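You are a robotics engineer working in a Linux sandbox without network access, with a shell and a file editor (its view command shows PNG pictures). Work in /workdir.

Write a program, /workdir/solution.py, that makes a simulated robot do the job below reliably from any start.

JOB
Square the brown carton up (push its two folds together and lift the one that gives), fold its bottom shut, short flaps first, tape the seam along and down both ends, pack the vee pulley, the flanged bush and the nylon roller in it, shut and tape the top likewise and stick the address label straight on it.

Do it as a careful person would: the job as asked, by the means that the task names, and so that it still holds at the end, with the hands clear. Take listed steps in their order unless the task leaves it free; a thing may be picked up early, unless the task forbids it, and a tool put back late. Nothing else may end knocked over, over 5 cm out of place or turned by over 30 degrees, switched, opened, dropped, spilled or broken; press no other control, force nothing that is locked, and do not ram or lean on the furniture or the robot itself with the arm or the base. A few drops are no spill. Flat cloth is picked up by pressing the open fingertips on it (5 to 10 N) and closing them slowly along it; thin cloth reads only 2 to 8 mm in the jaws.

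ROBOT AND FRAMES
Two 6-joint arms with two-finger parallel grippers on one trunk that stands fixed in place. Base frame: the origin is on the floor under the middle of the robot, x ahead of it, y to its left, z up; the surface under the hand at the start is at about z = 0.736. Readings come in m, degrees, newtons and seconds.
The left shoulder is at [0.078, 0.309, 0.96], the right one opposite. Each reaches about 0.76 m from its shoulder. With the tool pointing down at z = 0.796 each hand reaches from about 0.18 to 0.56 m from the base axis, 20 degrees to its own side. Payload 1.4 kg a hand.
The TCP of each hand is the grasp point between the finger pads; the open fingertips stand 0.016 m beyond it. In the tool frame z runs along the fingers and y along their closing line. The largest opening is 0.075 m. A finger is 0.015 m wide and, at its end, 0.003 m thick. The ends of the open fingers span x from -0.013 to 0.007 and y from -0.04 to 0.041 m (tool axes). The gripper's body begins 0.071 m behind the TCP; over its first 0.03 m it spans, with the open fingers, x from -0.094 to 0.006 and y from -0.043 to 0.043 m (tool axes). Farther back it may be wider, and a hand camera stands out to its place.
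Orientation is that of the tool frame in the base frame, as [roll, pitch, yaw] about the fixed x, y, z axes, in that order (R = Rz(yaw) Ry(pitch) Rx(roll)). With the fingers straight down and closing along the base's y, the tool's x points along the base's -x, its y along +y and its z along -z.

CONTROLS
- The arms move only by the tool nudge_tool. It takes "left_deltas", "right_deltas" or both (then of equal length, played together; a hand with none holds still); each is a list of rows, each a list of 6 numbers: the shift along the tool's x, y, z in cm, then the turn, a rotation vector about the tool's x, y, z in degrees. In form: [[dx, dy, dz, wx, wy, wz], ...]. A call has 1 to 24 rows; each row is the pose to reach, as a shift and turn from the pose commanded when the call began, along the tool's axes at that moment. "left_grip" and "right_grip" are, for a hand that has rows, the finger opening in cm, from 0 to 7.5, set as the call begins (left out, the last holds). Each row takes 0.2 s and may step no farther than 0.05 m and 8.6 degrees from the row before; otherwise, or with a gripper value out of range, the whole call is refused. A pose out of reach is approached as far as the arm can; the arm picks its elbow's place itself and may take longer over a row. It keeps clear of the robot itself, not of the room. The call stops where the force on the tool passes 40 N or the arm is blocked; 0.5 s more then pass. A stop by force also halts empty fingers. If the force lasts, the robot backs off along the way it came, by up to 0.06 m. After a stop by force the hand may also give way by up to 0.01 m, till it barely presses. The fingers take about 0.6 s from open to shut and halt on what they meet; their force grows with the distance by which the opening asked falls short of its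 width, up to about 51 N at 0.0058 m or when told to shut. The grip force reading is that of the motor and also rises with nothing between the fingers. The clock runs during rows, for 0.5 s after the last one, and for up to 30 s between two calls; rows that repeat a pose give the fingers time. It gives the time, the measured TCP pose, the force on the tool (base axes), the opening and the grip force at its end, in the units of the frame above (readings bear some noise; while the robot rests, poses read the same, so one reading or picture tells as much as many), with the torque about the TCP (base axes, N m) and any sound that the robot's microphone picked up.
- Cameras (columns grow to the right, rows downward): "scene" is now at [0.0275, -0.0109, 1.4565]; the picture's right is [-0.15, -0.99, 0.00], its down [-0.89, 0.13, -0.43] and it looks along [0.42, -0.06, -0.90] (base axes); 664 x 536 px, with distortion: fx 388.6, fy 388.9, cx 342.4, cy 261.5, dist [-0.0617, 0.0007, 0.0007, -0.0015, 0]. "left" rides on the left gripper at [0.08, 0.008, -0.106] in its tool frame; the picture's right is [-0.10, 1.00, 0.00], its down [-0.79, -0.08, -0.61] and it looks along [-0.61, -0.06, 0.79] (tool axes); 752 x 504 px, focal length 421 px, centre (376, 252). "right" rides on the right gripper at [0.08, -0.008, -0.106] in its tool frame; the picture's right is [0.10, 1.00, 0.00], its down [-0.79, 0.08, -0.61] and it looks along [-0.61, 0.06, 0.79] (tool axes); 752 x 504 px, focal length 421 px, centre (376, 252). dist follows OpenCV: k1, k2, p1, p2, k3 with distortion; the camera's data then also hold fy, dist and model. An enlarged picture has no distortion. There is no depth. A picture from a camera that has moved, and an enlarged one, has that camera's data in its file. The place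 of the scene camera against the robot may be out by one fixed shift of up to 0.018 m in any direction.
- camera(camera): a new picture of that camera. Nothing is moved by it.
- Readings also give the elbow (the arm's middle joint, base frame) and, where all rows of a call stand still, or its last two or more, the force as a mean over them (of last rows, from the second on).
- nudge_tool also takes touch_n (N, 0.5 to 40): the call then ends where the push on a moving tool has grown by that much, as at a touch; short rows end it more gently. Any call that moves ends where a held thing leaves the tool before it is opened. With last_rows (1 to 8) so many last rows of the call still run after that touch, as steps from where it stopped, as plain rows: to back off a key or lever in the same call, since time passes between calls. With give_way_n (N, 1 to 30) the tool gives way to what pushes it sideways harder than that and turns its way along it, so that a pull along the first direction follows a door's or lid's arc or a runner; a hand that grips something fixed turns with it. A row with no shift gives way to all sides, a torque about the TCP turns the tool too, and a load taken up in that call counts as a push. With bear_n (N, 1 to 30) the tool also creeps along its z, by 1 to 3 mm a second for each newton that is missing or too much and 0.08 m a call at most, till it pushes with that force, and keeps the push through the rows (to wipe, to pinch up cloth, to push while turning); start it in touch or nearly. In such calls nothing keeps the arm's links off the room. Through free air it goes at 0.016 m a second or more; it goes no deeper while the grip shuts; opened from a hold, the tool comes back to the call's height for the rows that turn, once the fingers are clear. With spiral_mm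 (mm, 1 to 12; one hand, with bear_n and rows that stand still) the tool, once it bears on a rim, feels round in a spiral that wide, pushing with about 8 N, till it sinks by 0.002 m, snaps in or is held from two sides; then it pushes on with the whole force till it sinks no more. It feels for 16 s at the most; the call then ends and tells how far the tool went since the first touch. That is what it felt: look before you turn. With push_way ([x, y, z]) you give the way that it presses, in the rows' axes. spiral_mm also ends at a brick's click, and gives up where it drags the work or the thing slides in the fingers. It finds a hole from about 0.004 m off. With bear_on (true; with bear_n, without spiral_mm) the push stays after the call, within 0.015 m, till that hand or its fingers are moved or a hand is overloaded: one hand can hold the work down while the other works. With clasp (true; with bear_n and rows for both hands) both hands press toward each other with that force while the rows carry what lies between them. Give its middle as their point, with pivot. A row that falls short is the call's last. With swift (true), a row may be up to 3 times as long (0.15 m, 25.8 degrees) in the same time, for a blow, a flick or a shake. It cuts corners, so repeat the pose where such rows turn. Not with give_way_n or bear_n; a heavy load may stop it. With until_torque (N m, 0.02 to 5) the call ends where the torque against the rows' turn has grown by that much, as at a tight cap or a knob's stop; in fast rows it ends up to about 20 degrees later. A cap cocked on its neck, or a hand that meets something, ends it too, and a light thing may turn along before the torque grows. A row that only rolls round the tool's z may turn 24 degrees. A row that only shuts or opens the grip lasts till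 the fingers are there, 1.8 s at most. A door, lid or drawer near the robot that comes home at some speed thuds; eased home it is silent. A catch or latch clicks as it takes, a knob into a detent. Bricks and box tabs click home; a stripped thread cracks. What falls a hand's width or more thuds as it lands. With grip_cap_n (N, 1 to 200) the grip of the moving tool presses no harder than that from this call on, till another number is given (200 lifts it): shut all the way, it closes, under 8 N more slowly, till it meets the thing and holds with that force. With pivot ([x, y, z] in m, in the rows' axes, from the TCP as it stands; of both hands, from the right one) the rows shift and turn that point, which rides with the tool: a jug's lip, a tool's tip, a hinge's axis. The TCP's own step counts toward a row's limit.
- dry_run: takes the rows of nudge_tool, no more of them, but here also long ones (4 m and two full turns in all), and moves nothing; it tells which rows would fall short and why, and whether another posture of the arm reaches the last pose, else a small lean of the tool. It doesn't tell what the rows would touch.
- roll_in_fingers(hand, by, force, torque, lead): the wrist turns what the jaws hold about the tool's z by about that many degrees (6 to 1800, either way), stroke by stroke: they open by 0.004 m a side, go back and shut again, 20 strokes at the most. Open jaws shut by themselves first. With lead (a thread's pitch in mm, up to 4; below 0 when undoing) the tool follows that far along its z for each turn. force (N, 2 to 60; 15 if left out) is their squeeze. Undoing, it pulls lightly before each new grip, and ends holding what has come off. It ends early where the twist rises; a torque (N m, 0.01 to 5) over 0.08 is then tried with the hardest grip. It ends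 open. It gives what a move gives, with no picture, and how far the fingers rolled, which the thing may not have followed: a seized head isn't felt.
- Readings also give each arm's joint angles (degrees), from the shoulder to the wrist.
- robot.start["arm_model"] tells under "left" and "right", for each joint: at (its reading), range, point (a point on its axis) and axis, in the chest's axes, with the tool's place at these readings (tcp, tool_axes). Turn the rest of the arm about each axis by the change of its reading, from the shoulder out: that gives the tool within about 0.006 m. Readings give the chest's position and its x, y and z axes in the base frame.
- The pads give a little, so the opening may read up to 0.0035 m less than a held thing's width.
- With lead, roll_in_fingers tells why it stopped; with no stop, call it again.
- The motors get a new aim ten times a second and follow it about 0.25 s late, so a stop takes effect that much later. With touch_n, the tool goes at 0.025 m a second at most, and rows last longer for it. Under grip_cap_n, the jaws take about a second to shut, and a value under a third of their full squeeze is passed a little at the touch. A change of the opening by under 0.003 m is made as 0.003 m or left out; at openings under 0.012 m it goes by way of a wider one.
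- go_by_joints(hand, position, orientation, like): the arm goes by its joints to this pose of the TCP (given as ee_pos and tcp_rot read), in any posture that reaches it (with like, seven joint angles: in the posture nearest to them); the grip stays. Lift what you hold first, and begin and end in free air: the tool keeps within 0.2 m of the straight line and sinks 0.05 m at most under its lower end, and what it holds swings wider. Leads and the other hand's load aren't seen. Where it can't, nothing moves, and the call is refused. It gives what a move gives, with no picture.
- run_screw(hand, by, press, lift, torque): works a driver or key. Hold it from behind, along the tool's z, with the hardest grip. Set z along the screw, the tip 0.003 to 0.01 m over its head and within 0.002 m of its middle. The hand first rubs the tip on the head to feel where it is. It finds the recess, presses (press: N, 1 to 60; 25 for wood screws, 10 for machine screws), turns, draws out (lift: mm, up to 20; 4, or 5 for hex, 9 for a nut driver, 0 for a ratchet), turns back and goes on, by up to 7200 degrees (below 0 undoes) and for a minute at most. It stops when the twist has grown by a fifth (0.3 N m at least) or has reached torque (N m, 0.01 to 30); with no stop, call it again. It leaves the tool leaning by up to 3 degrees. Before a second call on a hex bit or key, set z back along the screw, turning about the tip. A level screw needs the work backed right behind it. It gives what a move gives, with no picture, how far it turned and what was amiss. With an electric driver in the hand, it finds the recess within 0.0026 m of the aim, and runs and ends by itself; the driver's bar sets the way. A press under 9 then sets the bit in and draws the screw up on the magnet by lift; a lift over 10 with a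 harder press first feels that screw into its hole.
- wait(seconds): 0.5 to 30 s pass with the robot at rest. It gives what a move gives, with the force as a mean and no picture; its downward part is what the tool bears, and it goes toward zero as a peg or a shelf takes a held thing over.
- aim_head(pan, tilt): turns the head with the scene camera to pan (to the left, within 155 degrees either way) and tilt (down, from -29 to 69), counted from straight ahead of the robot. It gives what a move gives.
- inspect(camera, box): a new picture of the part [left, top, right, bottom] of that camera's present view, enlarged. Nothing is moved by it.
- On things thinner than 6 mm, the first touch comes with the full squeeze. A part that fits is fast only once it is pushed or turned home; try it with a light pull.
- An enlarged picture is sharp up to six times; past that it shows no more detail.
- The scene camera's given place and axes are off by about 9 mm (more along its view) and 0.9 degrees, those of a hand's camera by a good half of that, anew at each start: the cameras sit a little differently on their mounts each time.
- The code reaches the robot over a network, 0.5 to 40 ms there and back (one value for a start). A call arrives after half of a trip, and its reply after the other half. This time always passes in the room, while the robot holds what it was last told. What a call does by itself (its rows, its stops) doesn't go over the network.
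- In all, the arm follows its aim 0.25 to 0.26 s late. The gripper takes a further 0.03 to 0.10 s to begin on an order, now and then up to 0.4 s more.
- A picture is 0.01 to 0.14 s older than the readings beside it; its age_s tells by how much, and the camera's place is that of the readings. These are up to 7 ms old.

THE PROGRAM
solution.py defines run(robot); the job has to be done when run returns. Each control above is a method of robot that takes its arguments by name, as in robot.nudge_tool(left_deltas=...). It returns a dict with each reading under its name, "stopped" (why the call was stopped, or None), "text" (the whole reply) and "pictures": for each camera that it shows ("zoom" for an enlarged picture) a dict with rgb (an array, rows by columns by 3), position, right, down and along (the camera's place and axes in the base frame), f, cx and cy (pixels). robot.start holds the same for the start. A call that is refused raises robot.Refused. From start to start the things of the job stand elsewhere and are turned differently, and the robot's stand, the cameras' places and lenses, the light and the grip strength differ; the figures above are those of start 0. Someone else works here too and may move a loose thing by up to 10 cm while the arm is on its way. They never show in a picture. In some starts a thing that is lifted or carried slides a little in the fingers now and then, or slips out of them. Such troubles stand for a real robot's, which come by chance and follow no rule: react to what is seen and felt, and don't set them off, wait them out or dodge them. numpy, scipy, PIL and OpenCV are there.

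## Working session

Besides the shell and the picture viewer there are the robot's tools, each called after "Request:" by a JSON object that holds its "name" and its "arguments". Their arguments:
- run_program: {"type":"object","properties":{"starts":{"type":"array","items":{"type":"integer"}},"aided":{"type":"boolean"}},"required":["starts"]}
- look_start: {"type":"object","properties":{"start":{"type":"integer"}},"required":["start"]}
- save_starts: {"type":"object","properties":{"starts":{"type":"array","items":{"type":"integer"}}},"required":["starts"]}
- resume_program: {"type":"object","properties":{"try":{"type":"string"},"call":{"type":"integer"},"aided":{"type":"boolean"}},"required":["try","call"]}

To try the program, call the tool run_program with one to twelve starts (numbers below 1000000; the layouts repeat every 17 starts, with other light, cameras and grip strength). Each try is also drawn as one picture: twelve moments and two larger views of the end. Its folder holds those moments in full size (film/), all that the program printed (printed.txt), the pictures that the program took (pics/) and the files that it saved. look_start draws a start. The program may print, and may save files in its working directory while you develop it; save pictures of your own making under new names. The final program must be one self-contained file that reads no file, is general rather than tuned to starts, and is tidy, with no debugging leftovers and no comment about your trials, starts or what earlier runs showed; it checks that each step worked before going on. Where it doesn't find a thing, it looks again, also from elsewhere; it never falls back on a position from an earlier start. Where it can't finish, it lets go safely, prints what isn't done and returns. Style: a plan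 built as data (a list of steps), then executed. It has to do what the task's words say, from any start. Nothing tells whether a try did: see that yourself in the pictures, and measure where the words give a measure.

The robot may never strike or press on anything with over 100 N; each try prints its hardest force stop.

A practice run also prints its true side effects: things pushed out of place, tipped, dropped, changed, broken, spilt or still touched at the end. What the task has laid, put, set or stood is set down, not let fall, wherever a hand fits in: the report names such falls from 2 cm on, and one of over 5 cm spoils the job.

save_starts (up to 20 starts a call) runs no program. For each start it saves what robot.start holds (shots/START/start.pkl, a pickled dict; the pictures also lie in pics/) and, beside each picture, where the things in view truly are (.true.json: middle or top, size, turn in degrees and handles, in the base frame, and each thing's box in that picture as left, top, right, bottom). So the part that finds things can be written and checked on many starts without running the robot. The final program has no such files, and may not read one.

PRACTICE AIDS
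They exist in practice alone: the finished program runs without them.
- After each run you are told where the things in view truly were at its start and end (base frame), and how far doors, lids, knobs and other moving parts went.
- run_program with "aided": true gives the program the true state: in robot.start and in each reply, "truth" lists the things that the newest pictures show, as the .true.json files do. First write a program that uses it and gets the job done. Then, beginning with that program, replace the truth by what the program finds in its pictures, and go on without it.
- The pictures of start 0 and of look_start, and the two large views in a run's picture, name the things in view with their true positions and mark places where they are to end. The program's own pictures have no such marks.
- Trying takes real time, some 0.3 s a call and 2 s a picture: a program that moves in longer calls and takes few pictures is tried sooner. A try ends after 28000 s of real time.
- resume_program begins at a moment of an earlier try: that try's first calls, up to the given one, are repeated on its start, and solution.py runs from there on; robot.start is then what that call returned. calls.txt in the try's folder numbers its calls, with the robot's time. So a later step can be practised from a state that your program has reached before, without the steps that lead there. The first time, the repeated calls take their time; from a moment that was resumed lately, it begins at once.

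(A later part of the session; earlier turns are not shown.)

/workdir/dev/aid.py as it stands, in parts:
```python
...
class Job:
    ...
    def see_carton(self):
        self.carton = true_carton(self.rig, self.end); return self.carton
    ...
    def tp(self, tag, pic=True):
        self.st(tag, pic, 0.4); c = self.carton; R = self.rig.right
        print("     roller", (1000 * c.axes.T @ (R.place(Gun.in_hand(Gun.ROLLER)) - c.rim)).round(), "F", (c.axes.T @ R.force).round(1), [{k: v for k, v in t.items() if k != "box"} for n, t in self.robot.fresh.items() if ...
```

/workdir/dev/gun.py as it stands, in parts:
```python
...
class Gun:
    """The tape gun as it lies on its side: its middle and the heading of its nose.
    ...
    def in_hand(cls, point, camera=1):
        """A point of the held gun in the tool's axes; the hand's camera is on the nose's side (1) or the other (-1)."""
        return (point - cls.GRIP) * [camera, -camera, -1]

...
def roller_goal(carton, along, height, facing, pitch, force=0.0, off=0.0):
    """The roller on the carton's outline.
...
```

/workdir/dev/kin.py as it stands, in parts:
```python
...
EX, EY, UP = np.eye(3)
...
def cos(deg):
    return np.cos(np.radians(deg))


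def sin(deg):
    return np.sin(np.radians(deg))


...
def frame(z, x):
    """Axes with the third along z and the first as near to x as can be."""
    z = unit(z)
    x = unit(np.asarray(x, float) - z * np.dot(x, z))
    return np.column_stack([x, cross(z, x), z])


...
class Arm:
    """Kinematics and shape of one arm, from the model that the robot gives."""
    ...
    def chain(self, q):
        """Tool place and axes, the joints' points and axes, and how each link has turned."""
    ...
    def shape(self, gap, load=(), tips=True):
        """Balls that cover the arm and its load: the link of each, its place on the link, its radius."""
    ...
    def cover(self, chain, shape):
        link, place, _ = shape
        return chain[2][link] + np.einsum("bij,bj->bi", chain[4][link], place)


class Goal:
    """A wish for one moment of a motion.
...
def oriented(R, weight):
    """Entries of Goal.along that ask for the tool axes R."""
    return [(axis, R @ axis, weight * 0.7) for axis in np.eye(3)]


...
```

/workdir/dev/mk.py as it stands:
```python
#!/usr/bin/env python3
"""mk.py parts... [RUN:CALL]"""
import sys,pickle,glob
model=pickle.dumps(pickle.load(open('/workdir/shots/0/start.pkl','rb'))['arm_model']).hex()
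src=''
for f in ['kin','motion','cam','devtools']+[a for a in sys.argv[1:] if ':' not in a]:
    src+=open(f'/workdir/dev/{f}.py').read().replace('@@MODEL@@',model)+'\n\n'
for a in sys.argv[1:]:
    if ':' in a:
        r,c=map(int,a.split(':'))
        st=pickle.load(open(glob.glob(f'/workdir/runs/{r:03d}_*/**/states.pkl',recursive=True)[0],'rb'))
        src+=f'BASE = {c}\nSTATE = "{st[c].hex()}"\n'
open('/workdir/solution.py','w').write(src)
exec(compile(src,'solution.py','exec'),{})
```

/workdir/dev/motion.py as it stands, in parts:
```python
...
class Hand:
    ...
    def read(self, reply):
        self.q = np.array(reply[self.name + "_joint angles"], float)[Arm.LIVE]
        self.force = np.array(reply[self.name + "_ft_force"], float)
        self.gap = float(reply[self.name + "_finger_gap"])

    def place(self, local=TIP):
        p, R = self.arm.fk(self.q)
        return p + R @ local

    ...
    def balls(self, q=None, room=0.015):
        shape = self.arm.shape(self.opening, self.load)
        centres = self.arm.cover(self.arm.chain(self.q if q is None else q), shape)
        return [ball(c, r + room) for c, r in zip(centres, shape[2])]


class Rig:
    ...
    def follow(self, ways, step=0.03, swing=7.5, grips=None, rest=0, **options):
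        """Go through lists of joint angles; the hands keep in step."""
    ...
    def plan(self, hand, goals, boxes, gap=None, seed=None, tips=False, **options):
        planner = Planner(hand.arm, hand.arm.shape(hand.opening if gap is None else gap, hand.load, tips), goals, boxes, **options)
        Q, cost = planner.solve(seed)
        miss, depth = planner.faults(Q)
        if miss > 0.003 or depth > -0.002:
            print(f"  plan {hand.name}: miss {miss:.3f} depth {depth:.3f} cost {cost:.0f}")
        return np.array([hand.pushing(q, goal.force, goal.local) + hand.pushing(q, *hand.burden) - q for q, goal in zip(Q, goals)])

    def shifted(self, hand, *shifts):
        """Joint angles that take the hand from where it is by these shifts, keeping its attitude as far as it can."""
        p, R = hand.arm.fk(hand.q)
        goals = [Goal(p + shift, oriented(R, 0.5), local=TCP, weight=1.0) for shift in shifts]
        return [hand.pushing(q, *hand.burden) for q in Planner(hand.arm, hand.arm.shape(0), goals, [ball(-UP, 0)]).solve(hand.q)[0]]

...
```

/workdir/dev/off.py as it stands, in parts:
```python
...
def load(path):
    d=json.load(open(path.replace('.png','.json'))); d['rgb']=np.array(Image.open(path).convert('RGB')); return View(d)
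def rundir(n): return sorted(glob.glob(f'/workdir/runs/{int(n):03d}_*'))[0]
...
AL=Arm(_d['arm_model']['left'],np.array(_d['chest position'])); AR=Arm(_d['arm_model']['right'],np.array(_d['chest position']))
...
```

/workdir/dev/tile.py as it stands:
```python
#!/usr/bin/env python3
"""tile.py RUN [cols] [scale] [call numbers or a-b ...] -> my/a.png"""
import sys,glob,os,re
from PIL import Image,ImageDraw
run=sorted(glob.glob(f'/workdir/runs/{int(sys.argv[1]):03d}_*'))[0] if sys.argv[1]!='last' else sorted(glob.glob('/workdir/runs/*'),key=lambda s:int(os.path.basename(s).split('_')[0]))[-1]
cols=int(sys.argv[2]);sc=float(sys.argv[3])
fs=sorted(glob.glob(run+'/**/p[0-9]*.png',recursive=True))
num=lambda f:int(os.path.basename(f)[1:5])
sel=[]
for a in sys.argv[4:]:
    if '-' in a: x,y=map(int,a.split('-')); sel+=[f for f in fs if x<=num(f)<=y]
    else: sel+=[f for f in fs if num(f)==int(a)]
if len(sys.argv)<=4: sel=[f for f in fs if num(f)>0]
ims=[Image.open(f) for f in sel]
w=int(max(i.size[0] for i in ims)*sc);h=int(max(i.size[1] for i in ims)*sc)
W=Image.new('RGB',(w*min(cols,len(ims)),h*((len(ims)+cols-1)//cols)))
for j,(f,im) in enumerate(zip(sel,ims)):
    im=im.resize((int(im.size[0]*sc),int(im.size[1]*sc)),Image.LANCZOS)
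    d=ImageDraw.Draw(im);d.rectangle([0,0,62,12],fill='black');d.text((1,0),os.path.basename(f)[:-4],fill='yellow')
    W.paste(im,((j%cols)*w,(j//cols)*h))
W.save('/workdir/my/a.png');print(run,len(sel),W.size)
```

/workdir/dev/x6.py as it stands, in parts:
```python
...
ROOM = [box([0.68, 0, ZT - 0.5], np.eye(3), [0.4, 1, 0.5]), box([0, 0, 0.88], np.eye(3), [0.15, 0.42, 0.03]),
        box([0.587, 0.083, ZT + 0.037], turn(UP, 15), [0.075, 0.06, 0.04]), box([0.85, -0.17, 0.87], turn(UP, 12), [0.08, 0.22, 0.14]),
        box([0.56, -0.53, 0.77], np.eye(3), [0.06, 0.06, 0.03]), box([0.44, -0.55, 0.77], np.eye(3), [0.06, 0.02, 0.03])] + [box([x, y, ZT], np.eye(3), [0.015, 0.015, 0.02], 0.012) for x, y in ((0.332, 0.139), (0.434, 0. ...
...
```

Request:
{"name": "resume_program", "arguments": {"try": "036_start6", "call": 115, "aided": true}}

```text
start 6: the program ran to its end; ended at 316 s after 9 calls; force stops 0; side effects: pk carton back bottom is still touched; pk carton front bottom is still touched; pk gun is still touched; picture: runs/038_start6/film.png
truly, at the start (base frame, m): brown carton middle [0.444, -0.187, 0.744], turned -96.0 degrees; vee pulley middle [0.332, 0.139, 0.756], turned -128.0 degrees; brown carton inside top [0.403, -0.182, 0.82], turned -96.0 degrees; flanged bush middle [0.434, 0.184, 0.757], turned 146.0 degrees; nylon roller middle [0.451, 0.069, 0.758], turned -34.0 degrees; address label middle [0.555, 0.074, 0.817], turned -75.0 degrees; top nut middle [0.378, 0.557, 0.749], turned 94.0 degrees; brown carton left bottom flap middle [0.366, -0.148, 0.75], turned to 0.0 degrees (shut 90.0, open 0.0); brown carton front bottom flap middle [0.359, -0.178, 0.744], turned to 0.0 degrees (shut 90.0, open 0.0);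 die spring middle [0.485, 0.524, 0.767], turned -86.0 degrees; brown carton left wall middle [0.448, -0.157, 0.75], turned to 2.0 degrees (shut 90.0, open 0.0); brown carton back bottom flap middle [0.343, -0.327, 0.753], turned to 0.0 degrees (shut 90.0, open 0.0); brown carton back wall middle [0.429, -0.336, 0.753], turned to 178.0 degrees (shut 90.0, open 0.0); strip guide middle [0.343, 0.71, 0.747], turned -80.0 degrees; backing plate middle [0.468, 0.643, 0.752], turned -89.0 degrees; brown carton left top flap middle [0.53, -0.165, 0.75], turned to 0.0 degrees (shut 90.0, open 0.0)
truly, at the end (base frame, m): brown carton middle [0.38, -0.173, 0.866], turned -45.0 degrees; vee pulley middle [0.332, 0.139, 0.756], turned -128.0 degrees; brown carton inside top [0.434, -0.119, 0.908], turned -45.0 degrees; flanged bush middle [0.434, 0.184, 0.757], turned 146.0 degrees; nylon roller middle [0.452, 0.07, 0.758], turned -34.0 degrees; address label middle [0.555, 0.075, 0.817], turned -75.0 degrees; brown carton left bottom flap middle [0.385, -0.073, 0.9], turned to 104.8 degrees (shut 90.0, open 0.0); brown carton front bottom flap middle [0.407, -0.146, 0.914], turned to 90.7 degrees (shut 90.0, open 0.0); brown carton back bottom flap middle [0.466, -0.096, 0.913], turned to 90.8 degrees (shut 90.0, open 0.0); red tape gun middle [0.521, -0.204, 1.05], turned 149.0 degrees; brown carton left wall middle [0.36, -0.046, 0.866], turned to 87.3 degrees (shut 90.0, open 0.0); brown carton right bottom flap middle [0.487, -0.169, 0.9], turned to 106.1 degrees (shut 90.0, open 0.0); brown carton back wall middle [0.492, -0.069, 0.866], turned to 92.7 degrees (shut 90.0, open 0.0); brown carton left top flap middle [0.36, -0.046, 0.783], turned to -0.7 degrees (shut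 90.0, open 0.0); brown carton right wall middle [0.512, -0.196, 0.866], turned to 87.3 degrees (shut 90.0, open 0.0); brown carton front top flap middle [0.381, -0.173, 0.78], turned to 1.9 degrees (shut 90.0, open 0.0)
truly, parts that move: brown carton left bottom flap turns from 90 (shut) to 0 (open) degrees: 0 at the start, 0 to 104.8 on the way, 104.8 at the end; brown carton front bottom flap turns from 90 (shut) to 0 (open) degrees: 0 at the start, 0 to 90.7 on the way, 90.7 at the end; brown carton left wall turns from 90 (shut) to 0 (open) degrees: 2 at the start, 2 to 87.3 on the way, 87.3 at the end; brown carton back bottom flap turns from 90 (shut) to 0 (open) degrees: 0 at the start, 0 to 90.8 on the way, 90.8 at the end; brown carton back wall turns from 90 (shut) to 0 (open) degrees: 178 at the start, 92.7 to 178 on the way, 92.7 at the end; brown carton left top flap turns from 90 (shut) to 0 (open) degrees: 0 at the start, -0.7 to 0 on the way, -0.7 at the end; brown carton right bottom flap turns from 90 (shut) to 0 (open) degrees: 104.9 at the start, 104.9 to 106.1 on the way, 106.1 at the end; brown carton right wall turns from 90 (shut) to 0 (open) degrees: 87.3 at the start, 87.3 to 87.3 on the way, 87.3 at the end
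  [116] nudge_tool stopped=None {'heard': 'rip'}
116 up [ 0.434 -0.123  0.866] az=-45 tilt=0 th=87 [ 91 105  91 105   3   0   0  -1] gaps 36 22 lag [-48   3 -75] [-11   0  39]
     roller [114.   2.  23.] F [-0.1 -0.2 -6.6] []
117 over [ 0.434 -0.123  0.866] az=-45 tilt=0 th=87 [ 91 105  91 105   3   0   0  -1] gaps 36 22 lag [-48   3 -75] [-6  0 30]
     roller [94. -2. 21.] F [ 3.7  1.2 -3.1] []
120 down [ 0.435 -0.123  0.866] az=-45 tilt=0 th=87 [ 91 105  91 105   2   0   0  -1] gaps 36 22 lag [-49   3 -75] [ -6   1 -10]
     roller [94. -0. 18.] F [ 1.6 -0.   4.1] []
  [121] nudge_tool stopped=None {'heard': 'rip'}
121 top [ 0.435 -0.122  0.866] az=-45 tilt=0 th=87 [ 91 106  91 105   2   0   0  -1] gaps 36 22 lag [-49   3 -75] [-13   2 -24]
     roller [63. -2. 20.] F [ 3.8 -0.   5.1] []
  [123] nudge_tool stopped=None {'heard': 'rip'}
123 top [ 0.435 -0.122  0.866] az=-45 tilt=0 th=87 [ 91 106  91 105   2   0   0  -1] gaps 36 22 lag [-49   3 -75] [-11   0 -24]
     roller [37. -1. 20.] F [4.3 1.3 6.2] []
['brown carton', 'vee pulley', 'brown carton inside', 'flanged bush', 'nylon roller', 'address label', 'brown carton left bottom flap', 'brown carton front bottom flap', 'brown carton back bottom flap', 'red tape gun', 'brown carton left wall', 'brown carton right bottom flap', 'brown carton back wall', 'brown carton left top flap', 'brown carton right wall', 'brown carton front top flap']
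```

```bash
cd /workdir && python3 dev/tile.py last 2 0.8
```

```text
/workdir/runs/038_start6 4 (1062, 856)
```

View /workdir/my/a.png

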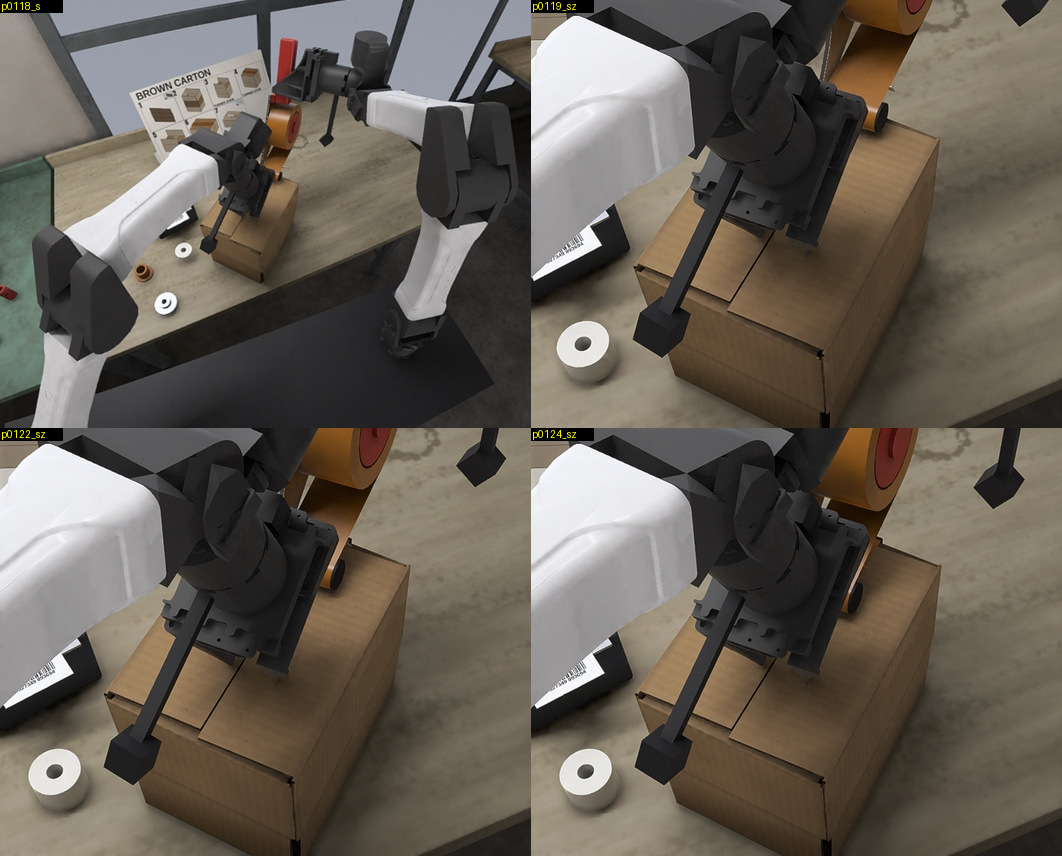

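```bash
cd /workdir && cat > dev/e27.py <<'E'
def main(robot):
    job = Job(robot); rig = job.rig; L, R = rig.left, rig.right
    c = job.see_carton(); job.room = ROOM[:4] + ROOM[6:]
    def goals_of(stages, T):
        goals = [roller_goal(c, *s) for s in stages]
        for g, s in zip(goals, stages): g.force += T * c.axes @ [-cos(s[2]), 0, sin(s[2])]; g.point = g.point + 0.005 * UP
        return goals
    def go(tag, *stages, pic=True, T=1.5):
        rig.follow({R: rig.plan(R, goals_of(stages, T), job.room, seed=R.q)}, step=0.008, swing=3); job.tp(tag, pic)
        g = robot.fresh.get("red tape gun")
        if g: print("     gun true-FK", (1000 * c.axes.T @ (np.array(g["centre"]) - R.place(Gun.in_hand(np.array([0, 0, 0.029]))))).round(), R.q.round())
    future = [(0.04, 0, 0, -10), (0.0, 0, 0, 5), (-0.05, 0, 0, 25), (-0.1, 0, 0, 45), (-0.105, 0, -90, 58), (-0.105, -0.05, -90, 60)]
    Q = rig.plan(R, goals_of(future, 0), job.room, seed=R.q); print(Q.round())
    swept = [b for q in Q for b in R.balls(q, 0.015)]
    tool = c.axes @ frame([0, -sin(30), -cos(30)], -EX)
    def at(h, press=0): return Goal(c.rim + c.axes @ [-0.01, 0.058, h], oriented(tool, 0.3), force=-press * UP, avoid=swept)
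    way = rig.plan(L, [at(0.03), at(0.004), at(0.002, 13)], job.room, gap=0.0); print(way.round())
    rig.follow({L: rig.shifted(L, 0.005 * UP, 0.03 * UP)}, step=0.015); job.tp("L off", False)
    rig.follow({L: way[:1]}, grips={L: 0.0})
    rig.follow({L: way[1:]}, step=0.012); job.tp("L on")
    go("top", (0.0, 0, 0, 5, 7), (-0.05, 0, 0, 25, 6), (-0.095, 0, 0, 42, 5))
    go("over", (-0.11, 0.004, 0, 48, 0), (-0.11, 0.0, -90, 55, 0), (-0.107, -0.008, -90, 58, 0), pic=False)
    go("wall", (-0.105, -0.01, -90, 58, 4), pic=False)
    go("wall", (-0.105, -0.05, -90, 60, 4))
    for p in (48, 38, 28, 18):
        go("cut", (-0.105, -0.05, -90, p, 4), T=0, pic=p < 30)
    go("away", (-0.105, -0.05, -90, 18, 0, 0.02), T=0)
E
python3 dev/mk.py model x6 aid flaps gun e27 38:123
```

```text
(no output)
```

Request:
{"name": "resume_program", "arguments": {"try": "038_start6", "call": 123, "aided": true}}

```text
start 6: the program ran to its end; ended at 350 s after 22 calls; force stops 0; side effects: pk carton back bottom is still touched; pk gun is still touched; picture: runs/039_start6/film.png
truly, at the start (base frame, m): brown carton middle [0.444, -0.187, 0.744], turned -96.0 degrees; vee pulley middle [0.332, 0.139, 0.756], turned -128.0 degrees; brown carton inside top [0.403, -0.182, 0.82], turned -96.0 degrees; flanged bush middle [0.434, 0.184, 0.757], turned 146.0 degrees; nylon roller middle [0.451, 0.069, 0.758], turned -34.0 degrees; address label middle [0.555, 0.074, 0.817], turned -75.0 degrees; top nut middle [0.378, 0.557, 0.749], turned 94.0 degrees; brown carton left bottom flap middle [0.366, -0.148, 0.75], turned to 0.0 degrees (shut 90.0, open 0.0); brown carton front bottom flap middle [0.359, -0.178, 0.744], turned to 0.0 degrees (shut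 90.0, open 0.0); die spring middle [0.485, 0.524, 0.767], turned -86.0 degrees; brown carton left wall middle [0.448, -0.157, 0.75], turned to 2.0 degrees (shut 90.0, open 0.0); brown carton back bottom flap middle [0.343, -0.327, 0.753], turned to 0.0 degrees (shut 90.0, open 0.0); brown carton back wall middle [0.429, -0.336, 0.753], turned to 178.0 degrees (shut 90.0, open 0.0); strip guide middle [0.343, 0.71, 0.747], turned -80.0 degrees; backing plate middle [0.468, 0.643, 0.752], turned -89.0 degrees; brown carton left top flap middle [0.53, -0.165, 0.75], turned to 0.0 degrees (shut 90.0, open 0.0)
truly, at the end (base frame, m): brown carton middle [0.381, -0.172, 0.866], turned -45.0 degrees; vee pulley middle [0.332, 0.139, 0.756], turned -128.0 degrees; brown carton inside top [0.435, -0.118, 0.908], turned -45.0 degrees; flanged bush middle [0.434, 0.184, 0.757], turned 146.0 degrees; nylon roller middle [0.452, 0.07, 0.758], turned -34.0 degrees; address label middle [0.555, 0.075, 0.817], turned -75.0 degrees; brown carton back bottom flap middle [0.467, -0.095, 0.913], turned to 90.8 degrees (shut 90.0, open 0.0); brown carton back wall middle [0.493, -0.068, 0.866], turned to 92.7 degrees (shut 90.0, open 0.0); red tape gun middle [0.362, -0.026, 1.067], turned -18.0 degrees; brown carton left bottom flap middle [0.386, -0.072, 0.9], turned to 105.0 degrees (shut 90.0, open 0.0); brown carton front bottom flap middle [0.408, -0.145, 0.914], turned to 90.6 degrees (shut 90.0, open 0.0); brown carton right bottom flap middle [0.488, -0.168, 0.899], turned to 106.2 degrees (shut 90.0, open 0.0); brown carton left wall middle [0.361, -0.045, 0.866], turned to 87.3 degrees (shut 90.0, open 0.0); brown carton right wall middle [0.513, -0.195, 0.866], turned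 to 87.3 degrees (shut 90.0, open 0.0); brown carton left top flap middle [0.361, -0.045, 0.783], turned to -0.7 degrees (shut 90.0, open 0.0); brown carton right top flap middle [0.513, -0.195, 0.783], turned to 1.1 degrees (shut 90.0, open 0.0)
truly, parts that move: brown carton left bottom flap turns from 90 (shut) to 0 (open) degrees: 0 at the start, 0 to 105 on the way, 105 at the end; brown carton front bottom flap turns from 90 (shut) to 0 (open) degrees: 0 at the start, 0 to 90.7 on the way, 90.6 at the end; brown carton left wall turns from 90 (shut) to 0 (open) degrees: 2 at the start, 2 to 87.4 on the way, 87.3 at the end; brown carton back bottom flap turns from 90 (shut) to 0 (open) degrees: 0 at the start, 0 to 90.8 on the way, 90.8 at the end; brown carton back wall turns from 90 (shut) to 0 (open) degrees: 178 at the start, 92.6 to 178 on the way, 92.7 at the end; brown carton left top flap turns from 90 (shut) to 0 (open) degrees: 0 at the start, -0.7 to 0 on the way, -0.7 at the end; brown carton right bottom flap turns from 90 (shut) to 0 (open) degrees: 104.9 at the start, 104.9 to 106.2 on the way, 106.2 at the end; brown carton right wall turns from 90 (shut) to 0 (open) degrees: 87.3 at the start, 87.3 to 87.4 on the way, 87.3 at the end
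  -4.   28.] F [ 1.8 -1.2 -2.4] []
     gun true-FK [  7.   2. -15.] [ 72. -17. 141. -40. 123. -43.]
  [134] nudge_tool stopped=None {'right hand out of reach, approached as far as the arm can': 'row 4 (row 4: the arm would meet the other arm; short by 0.006 m and 1.0 degrees)', 'the left forearm leant on something, up to 8 N': ''}
  [135] go_by_joints stopped=None {'the left forearm leant on something, up to 8 N': ''}
135 wall [ 0.436 -0.121  0.866] az=-45 tilt=0 th=87 [ 91 106  91 105   2   1   0  -1] gaps 0 22 lag [-23   8 -67] [-2  1 -1]
     roller [-106.   -3.   29.] F [ 1.1 -0.2  0. ] []
     gun true-FK [  8.   3. -15.] [ 73. -14. 142. -48. 128. -46.]
  [136] nudge_tool stopped=None {'the left forearm leant on something, up to 13 N': ''}
136 wall [ 0.436 -0.121  0.866] az=-45 tilt=0 th=87 [ 91 106  91 105   2   1   0  -1] gaps 0 22 lag [-23   9 -67] [-33   7 -91]
     roller [-99.  10.  24.] F [ 8.8 -7.5  9.7] []
     gun true-FK [11.  4. -6.] [ 78.   4. 147. -87. 135. -62.]
  [138] nudge_tool stopped=None {'the left forearm leant on something, up to 13 N': '', 'heard': 'rip'}
138 cut [ 0.436 -0.122  0.866] az=-45 tilt=0 th=87 [ 91 106  91 105   2   1   0  -1] gaps 0 22 lag [-23   9 -67] [  6  -3 -26]
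     roller [-82.  12.  23.] F [-2.   1.5  4.7] []
     gun true-FK [  7.   8. -14.] [ 74.  -4. 148. -64. 122. -62.]
  [139] nudge_tool stopped=None {'the left forearm leant on something, up to 7 N': ''}
139 cut [ 0.436 -0.121  0.866] az=-45 tilt=0 th=87 [ 91 106  91 105   2   1   0  -1] gaps 0 22 lag [-23   9 -67] [  9  -1 -21]
     roller [-75.  16.  24.] F [-1.3 -0.5  3.4] []
     gun true-FK [  6.   8. -14.] [ 68. -13. 149. -54. 113. -52.]
  [140] nudge_tool stopped=None {'the left forearm leant on something, up to 5 N': ''}
140 cut [ 0.436 -0.121  0.866] az=-45 tilt=0 th=87 [ 91 106  91 105   2   1   0  -1] gaps 0 22 lag [-23   9 -67] [ -2   2 -28]
     roller [-68.  23.  29.] F [-1.6  0.1  4.4] []
     gun true-FK [  8.   7. -15.] [ 59. -19. 148. -51. 109. -40.]
142 cut [ 0.436 -0.121  0.866] az=-45 tilt=0 th=87 [ 91 106  91 105   2   1   0  -1] gaps 0 22 lag [-23   9 -67] [ -4   2 -28]
     roller [-64.  35.  33.] F [-0.6 -0.6  1.2] []
     gun true-FK [  7.   7. -16.] [ 49. -22. 147. -48.  99. -28.]
144 away [ 0.436 -0.121  0.866] az=-45 tilt=0 th=87 [ 91 106  91 105   2   1   0  -1] gaps 0 22 lag [-23   9 -67] [ -5   1 -23]
     roller [-131.   42.   24.] F [ 0.7 -0.6  1.8] []
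     gun true-FK [  9.   6. -17.] [ 54. -22. 146. -47. 100. -21.]
```

```bash
cd /workdir && python3 dev/tile.py last 3 0.7; head -12 runs/039*/printed.txt
```

```text
/workdir/runs/039_start6 7 (1392, 1125)
[[ -2.  -0. 116. -33.  42.  10.]
 [ 12. -16. 127. -30.  56.  -6.]
 [ 40. -26. 136. -29.  85. -26.]
 [ 69. -18. 141. -39. 114. -47.]
 [ 80.  -4. 143. -55. 125. -60.]
 [ 81.   8. 148. -72. 125. -62.]]
[[31. 69. 10. 77. 55.  3.]
 [32. 71. 10. 77. 57.  1.]
 [32. 76. 13. 80. 64. -1.]]
124 L off [ 0.435 -0.122  0.866] az=-45 tilt=0 th=87 [ 91 106  91 105   2   0   0  -1] gaps 36 22 lag [-2  0 -3] [-11   0 -24]
     roller [36. -1. 20.] F [3.8 0.4 4.8] []
126 L on [ 0.435 -0.122  0.866] az=-45 tilt=0 th=87 [ 91 106  91 105   2   1   0  -1] gaps 0 22 lag [-23  10 -67] [-11   0 -24]
```

View /workdir/my/a.png

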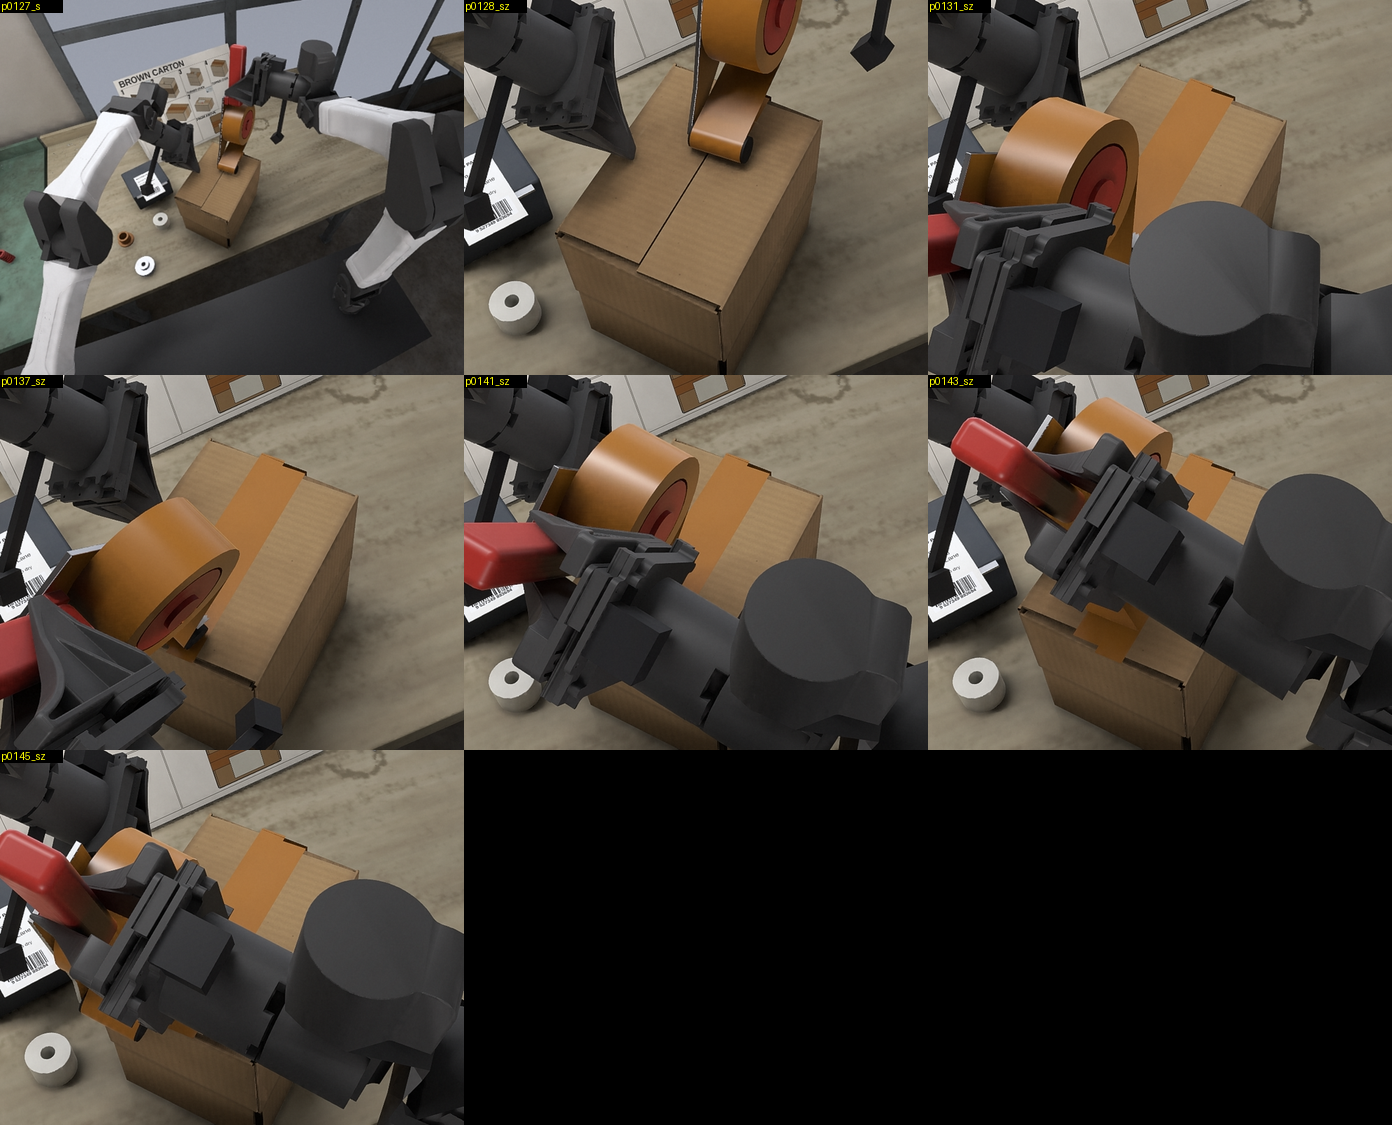

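```bash
cd /workdir && sed -n 12,24p runs/039*/printed.txt; cat > /tmp/c.py <<'E'
exec(open('/workdir/dev/off.py').read())
for f in ['model','x6','flaps','gun']: exec(open(f'/workdir/dev/{f}.py').read())
log=pickle.load(open(rundir(39)+'/log.pkl','rb'))
load_=[(*Gun.in_hand(p),r) for p,r in Gun.BALLS]
for k,name,kw,r in log:
    if name in('nudge_tool','go_by_joints'):
        ql=np.array(r['left_joint angles'])[Arm.LIVE]; qr=np.array(r['right_joint angles'])[Arm.LIVE]
        sl=AL.shape(0); sr=AR.shape(0.022,load_)
        A=AL.cover(AL.chain(ql),sl); B=AR.cover(AR.chain(qr),sr)
        D=np.linalg.norm(A[:,None]-B,axis=2)-sl[2][:,None]-sr[2]
        i,j=np.unravel_index(D.argmin(),D.shape)
        g=[t for t in r['truth'] if t['name']=='red tape gun']
        print(k,round(D.min(),3),sl[0][i],A[i],sr[0][j],j,B[j],r['left_elbow'],[x for x in r if 'leant' in x], g and {k:v for k,v in g[0].items() if k not in('box','name')})
print(AL.point)
E
python3 /tmp/c.py
```

```text
126 L on [ 0.435 -0.122  0.866] az=-45 tilt=0 th=87 [ 91 106  91 105   2   1   0  -1] gaps 0 22 lag [-23  10 -67] [-11   0 -24]
     roller [36. -1. 20.] F [3.3 1.3 3.7] []
  [129] nudge_tool stopped=None {'heard': 'rip, rip, rip'}
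  [130] nudge_tool stopped=None {'heard': 'rip, rip, rip'}
130 top [ 0.435 -0.122  0.866] az=-45 tilt=0 th=87 [ 91 106  91 105   2   1   0  -1] gaps 0 22 lag [-23  10 -68] [ -3   0 -15]
     roller [-107.    9.   29.] F [-0.3 -0.7  2.6] []
     gun true-FK [ 10.   1. -16.] [ 66. -20. 141. -33. 109. -40.]
  [132] nudge_tool stopped=None {'right hand out of reach, approached as far as the arm can': 'row 7 (row 7: the arm would meet the other arm; short by 0.008 m and 1.0 degrees)', 'the left forearm leant on something, up to 8 N': ''}
  [133] go_by_joints stopped=None {'the left forearm leant on something, up to 7 N': ''}
133 over [ 0.436 -0.122  0.866] az=-45 tilt=0 th=87 [ 91 106  91 105   2   1   0  -1] gaps 0 22 lag [-23   9 -67] [-2  1  2]
     roller [-108.   -4.   28.] F [ 1.8 -1.2 -2.4] []
     gun true-FK [  7.   2. -15.] [ 72. -17. 141. -40. 123. -43.]
  [134] nudge_tool stopped=None {'right hand out of reach, approached as far as the arm can': 'row 4 (row 4: the arm would meet the other arm; short by 0.006 m and 1.0 degrees)', 'the left forearm leant on something, up to 8 N': ''}
124 0.044 3 [ 0.4257 -0.1271  1.1594] 5 10 [ 0.4551 -0.2092  1.1266] [0.2101, 0.125, 1.1189] [] {'centre': [0.521, -0.204, 1.05], 'size': [0.307, 0.125, 0.058], 'yaw': 149.0, 'tilt': 87, 'foot_top_z': [0.884, 1.216], 'handles': [[0.531, -0.205, 1.145]]}
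125 0.076 5 [ 0.5145 -0.0685  1.0581] 5 35 [ 0.5037 -0.191   1.0445] [0.279, 0.166, 1.0769] [] {'centre': [0.521, -0.204, 1.05], 'size': [0.307, 0.125, 0.058], 'yaw': 149.0, 'tilt': 87, 'foot_top_z': [0.884, 1.216], 'handles': [[0.531, -0.205, 1.145]]}
126 0.066 5 [ 0.5161 -0.0747  1.0284] 5 36 [ 0.4999 -0.1872  1.019 ] [0.283, 0.16, 1.063] [] {'centre': [0.521, -0.203, 1.05], 'size': [0.307, 0.125, 0.058], 'yaw': 149.0, 'tilt': 86, 'foot_top_z': [0.884, 1.216], 'handles': [[0.531, -0.205, 1.145]]}
129 0.024 5 [ 0.488  -0.0577  1.0163] 5 31 [ 0.4388 -0.1041  1.0412] [0.283, 0.16, 1.063] [] {'centre': [0.423, -0.091, 1.077], 'size': [0.307, 0.125, 0.058], 'yaw': -54.0, 'tilt': 87, 'foot_top_z': [0.911, 1.243], 'handles': [[0.395, -0.057, 1.162]]}
130 0.056 2 [0.316  0.1391 1.1269] 5 38 [0.2614 0.0467 1.1561] [0.283, 0.16, 1.063] [] {'centre': [0.332, -0.015, 1.067], 'size': [0.307, 0.125, 0.058], 'yaw': -48.0, 'tilt': 87, 'foot_top_z': [0.909, 1.225], 'handles': [[0.282, 0.04, 1.126]]}
132 0.056 2 [0.3163 0.1396 1.1269] 5 38 [0.2569 0.05   1.1557] [0.283, 0.161, 1.063] ['the left forearm leant on something, up to 8 N'] {'centre': [0.324, -0.021, 1.07], 'size': [0.307, 0.125, 0.058], 'yaw': -53.0, 'tilt': 90, 'foot_top_z': [0.916, 1.225], 'handles': [[0.278, 0.041, 1.127]]}
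133 0.057 2 [0.3165 0.1394 1.1264] 5 38 [0.2589 0.0472 1.1551] [0.283, 0.161, 1.063] ['the left forearm leant on something, up to 7 N'] {'centre': [0.322, -0.019, 1.067], 'size': [0.307, 0.125, 0.058], 'yaw': -53.0, 'tilt': 90, 'foot_top_z': [0.91, 1.223], 'handles': [[0.278, 0.04, 1.126]]}
134 0.057 2 [0.3171 0.1403 1.1264] 5 38 [0.2574 0.0496 1.1525] [0.284, 0.161, 1.0629] ['the left forearm leant on something, up to 8 N'] {'centre': [0.322, -0.02, 1.068], 'size': [0.307, 0.125, 0.058], 'yaw': -53.0, 'tilt': 93, 'foot_top_z': [0.911, 1.224], 'handles': [[0.278, 0.042, 1.125]]}
135 0.058 2 [0.3171 0.1403 1.1264] 5 38 [0.2586 0.0475 1.1542] [0.284, 0.161, 1.0629] ['the left forearm leant on something, up to 8 N'] {'centre': [0.322, -0.02, 1.067], 'size': [0.307, 0.125, 0.058], 'yaw': -53.0, 'tilt': 93, 'foot_top_z': [0.909, 1.224], 'handles': [[0.278, 0.041, 1.125]]}
136 0.059 2 [0.3177 0.1405 1.1255] 5 38 [0.2431 0.0548 1.1316] [0.2841, 0.162, 1.0619] ['the left forearm leant on something, up to 13 N'] {'centre': [0.316, -0.017, 1.062], 'size': [0.307, 0.125, 0.058], 'yaw': -46.0, 'tilt': 106, 'foot_top_z': [0.907, 1.217], 'handles': [[0.266, 0.045, 1.114]]}
138 0.037 1 [0.2839 0.1614 1.0618] 5 38 [0.2405 0.0725 1.0996] [0.2841, 0.1609, 1.0619] ['the left forearm leant on something, up to 13 N'] {'centre': [0.324, 0.002, 1.041], 'size': [0.307, 0.125, 0.058], 'yaw': -43.0, 'tilt': 96, 'foot_top_z': [0.909, 1.174], 'handles': [[0.26, 0.064, 1.073]]}
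139 0.051 5 [ 0.462  -0.0388  1.0027] 5 31 [ 0.369  -0.0496  1.0361] [0.284, 0.1621, 1.062] ['the left forearm leant on something, up to 7 N'] {'centre': [0.341, -0.014, 1.053], 'size': [0.307, 0.125, 0.058], 'yaw': -39.0, 'tilt': 96, 'foot_top_z': [0.908, 1.198], 'handles': [[0.277, 0.041, 1.096]]}
140 0.041 5 [ 0.462  -0.0388  1.0027] 5 31 [ 0.3888 -0.0703  1.0427] [0.284, 0.1621, 1.062] ['the left forearm leant on something, up to 5 N'] {'centre': [0.366, -0.044, 1.069], 'size': [0.307, 0.125, 0.058], 'yaw': -37.0, 'tilt': 99, 'foot_top_z': [0.908, 1.231], 'handles': [[0.311, 0.003, 1.131]]}
142 0.031 5 [ 0.462  -0.0388  1.0027] 5 31 [ 0.4093 -0.0809  1.0446] [0.284, 0.1621, 1.062] [] {'centre': [0.389, -0.062, 1.076], 'size': [0.307, 0.125, 0.058], 'yaw': -28.0, 'tilt': 101, 'foot_top_z': [0.908, 1.243], 'handles': [[0.34, -0.027, 1.149]]}
144 0.04 5 [ 0.4618 -0.0387  1.0027] 5 31 [ 0.3787 -0.036   1.0328] [0.2841, 0.1609, 1.062] [] {'centre': [0.362, -0.026, 1.067], 'size': [0.307, 0.125, 0.058], 'yaw': -18.0, 'tilt': 101, 'foot_top_z': [0.899, 1.235], 'handles': [[0.318, -0.003, 1.148]]}
[[0.0597 0.2999 0.919 ]
 [0.0797 0.2998 0.9599]
 [0.0797 0.2998 1.2239]
 [0.3247 0.2999 1.2839]
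 [0.3642 0.2999 1.2099]
 [0.3247 0.2999 1.1746]]
```

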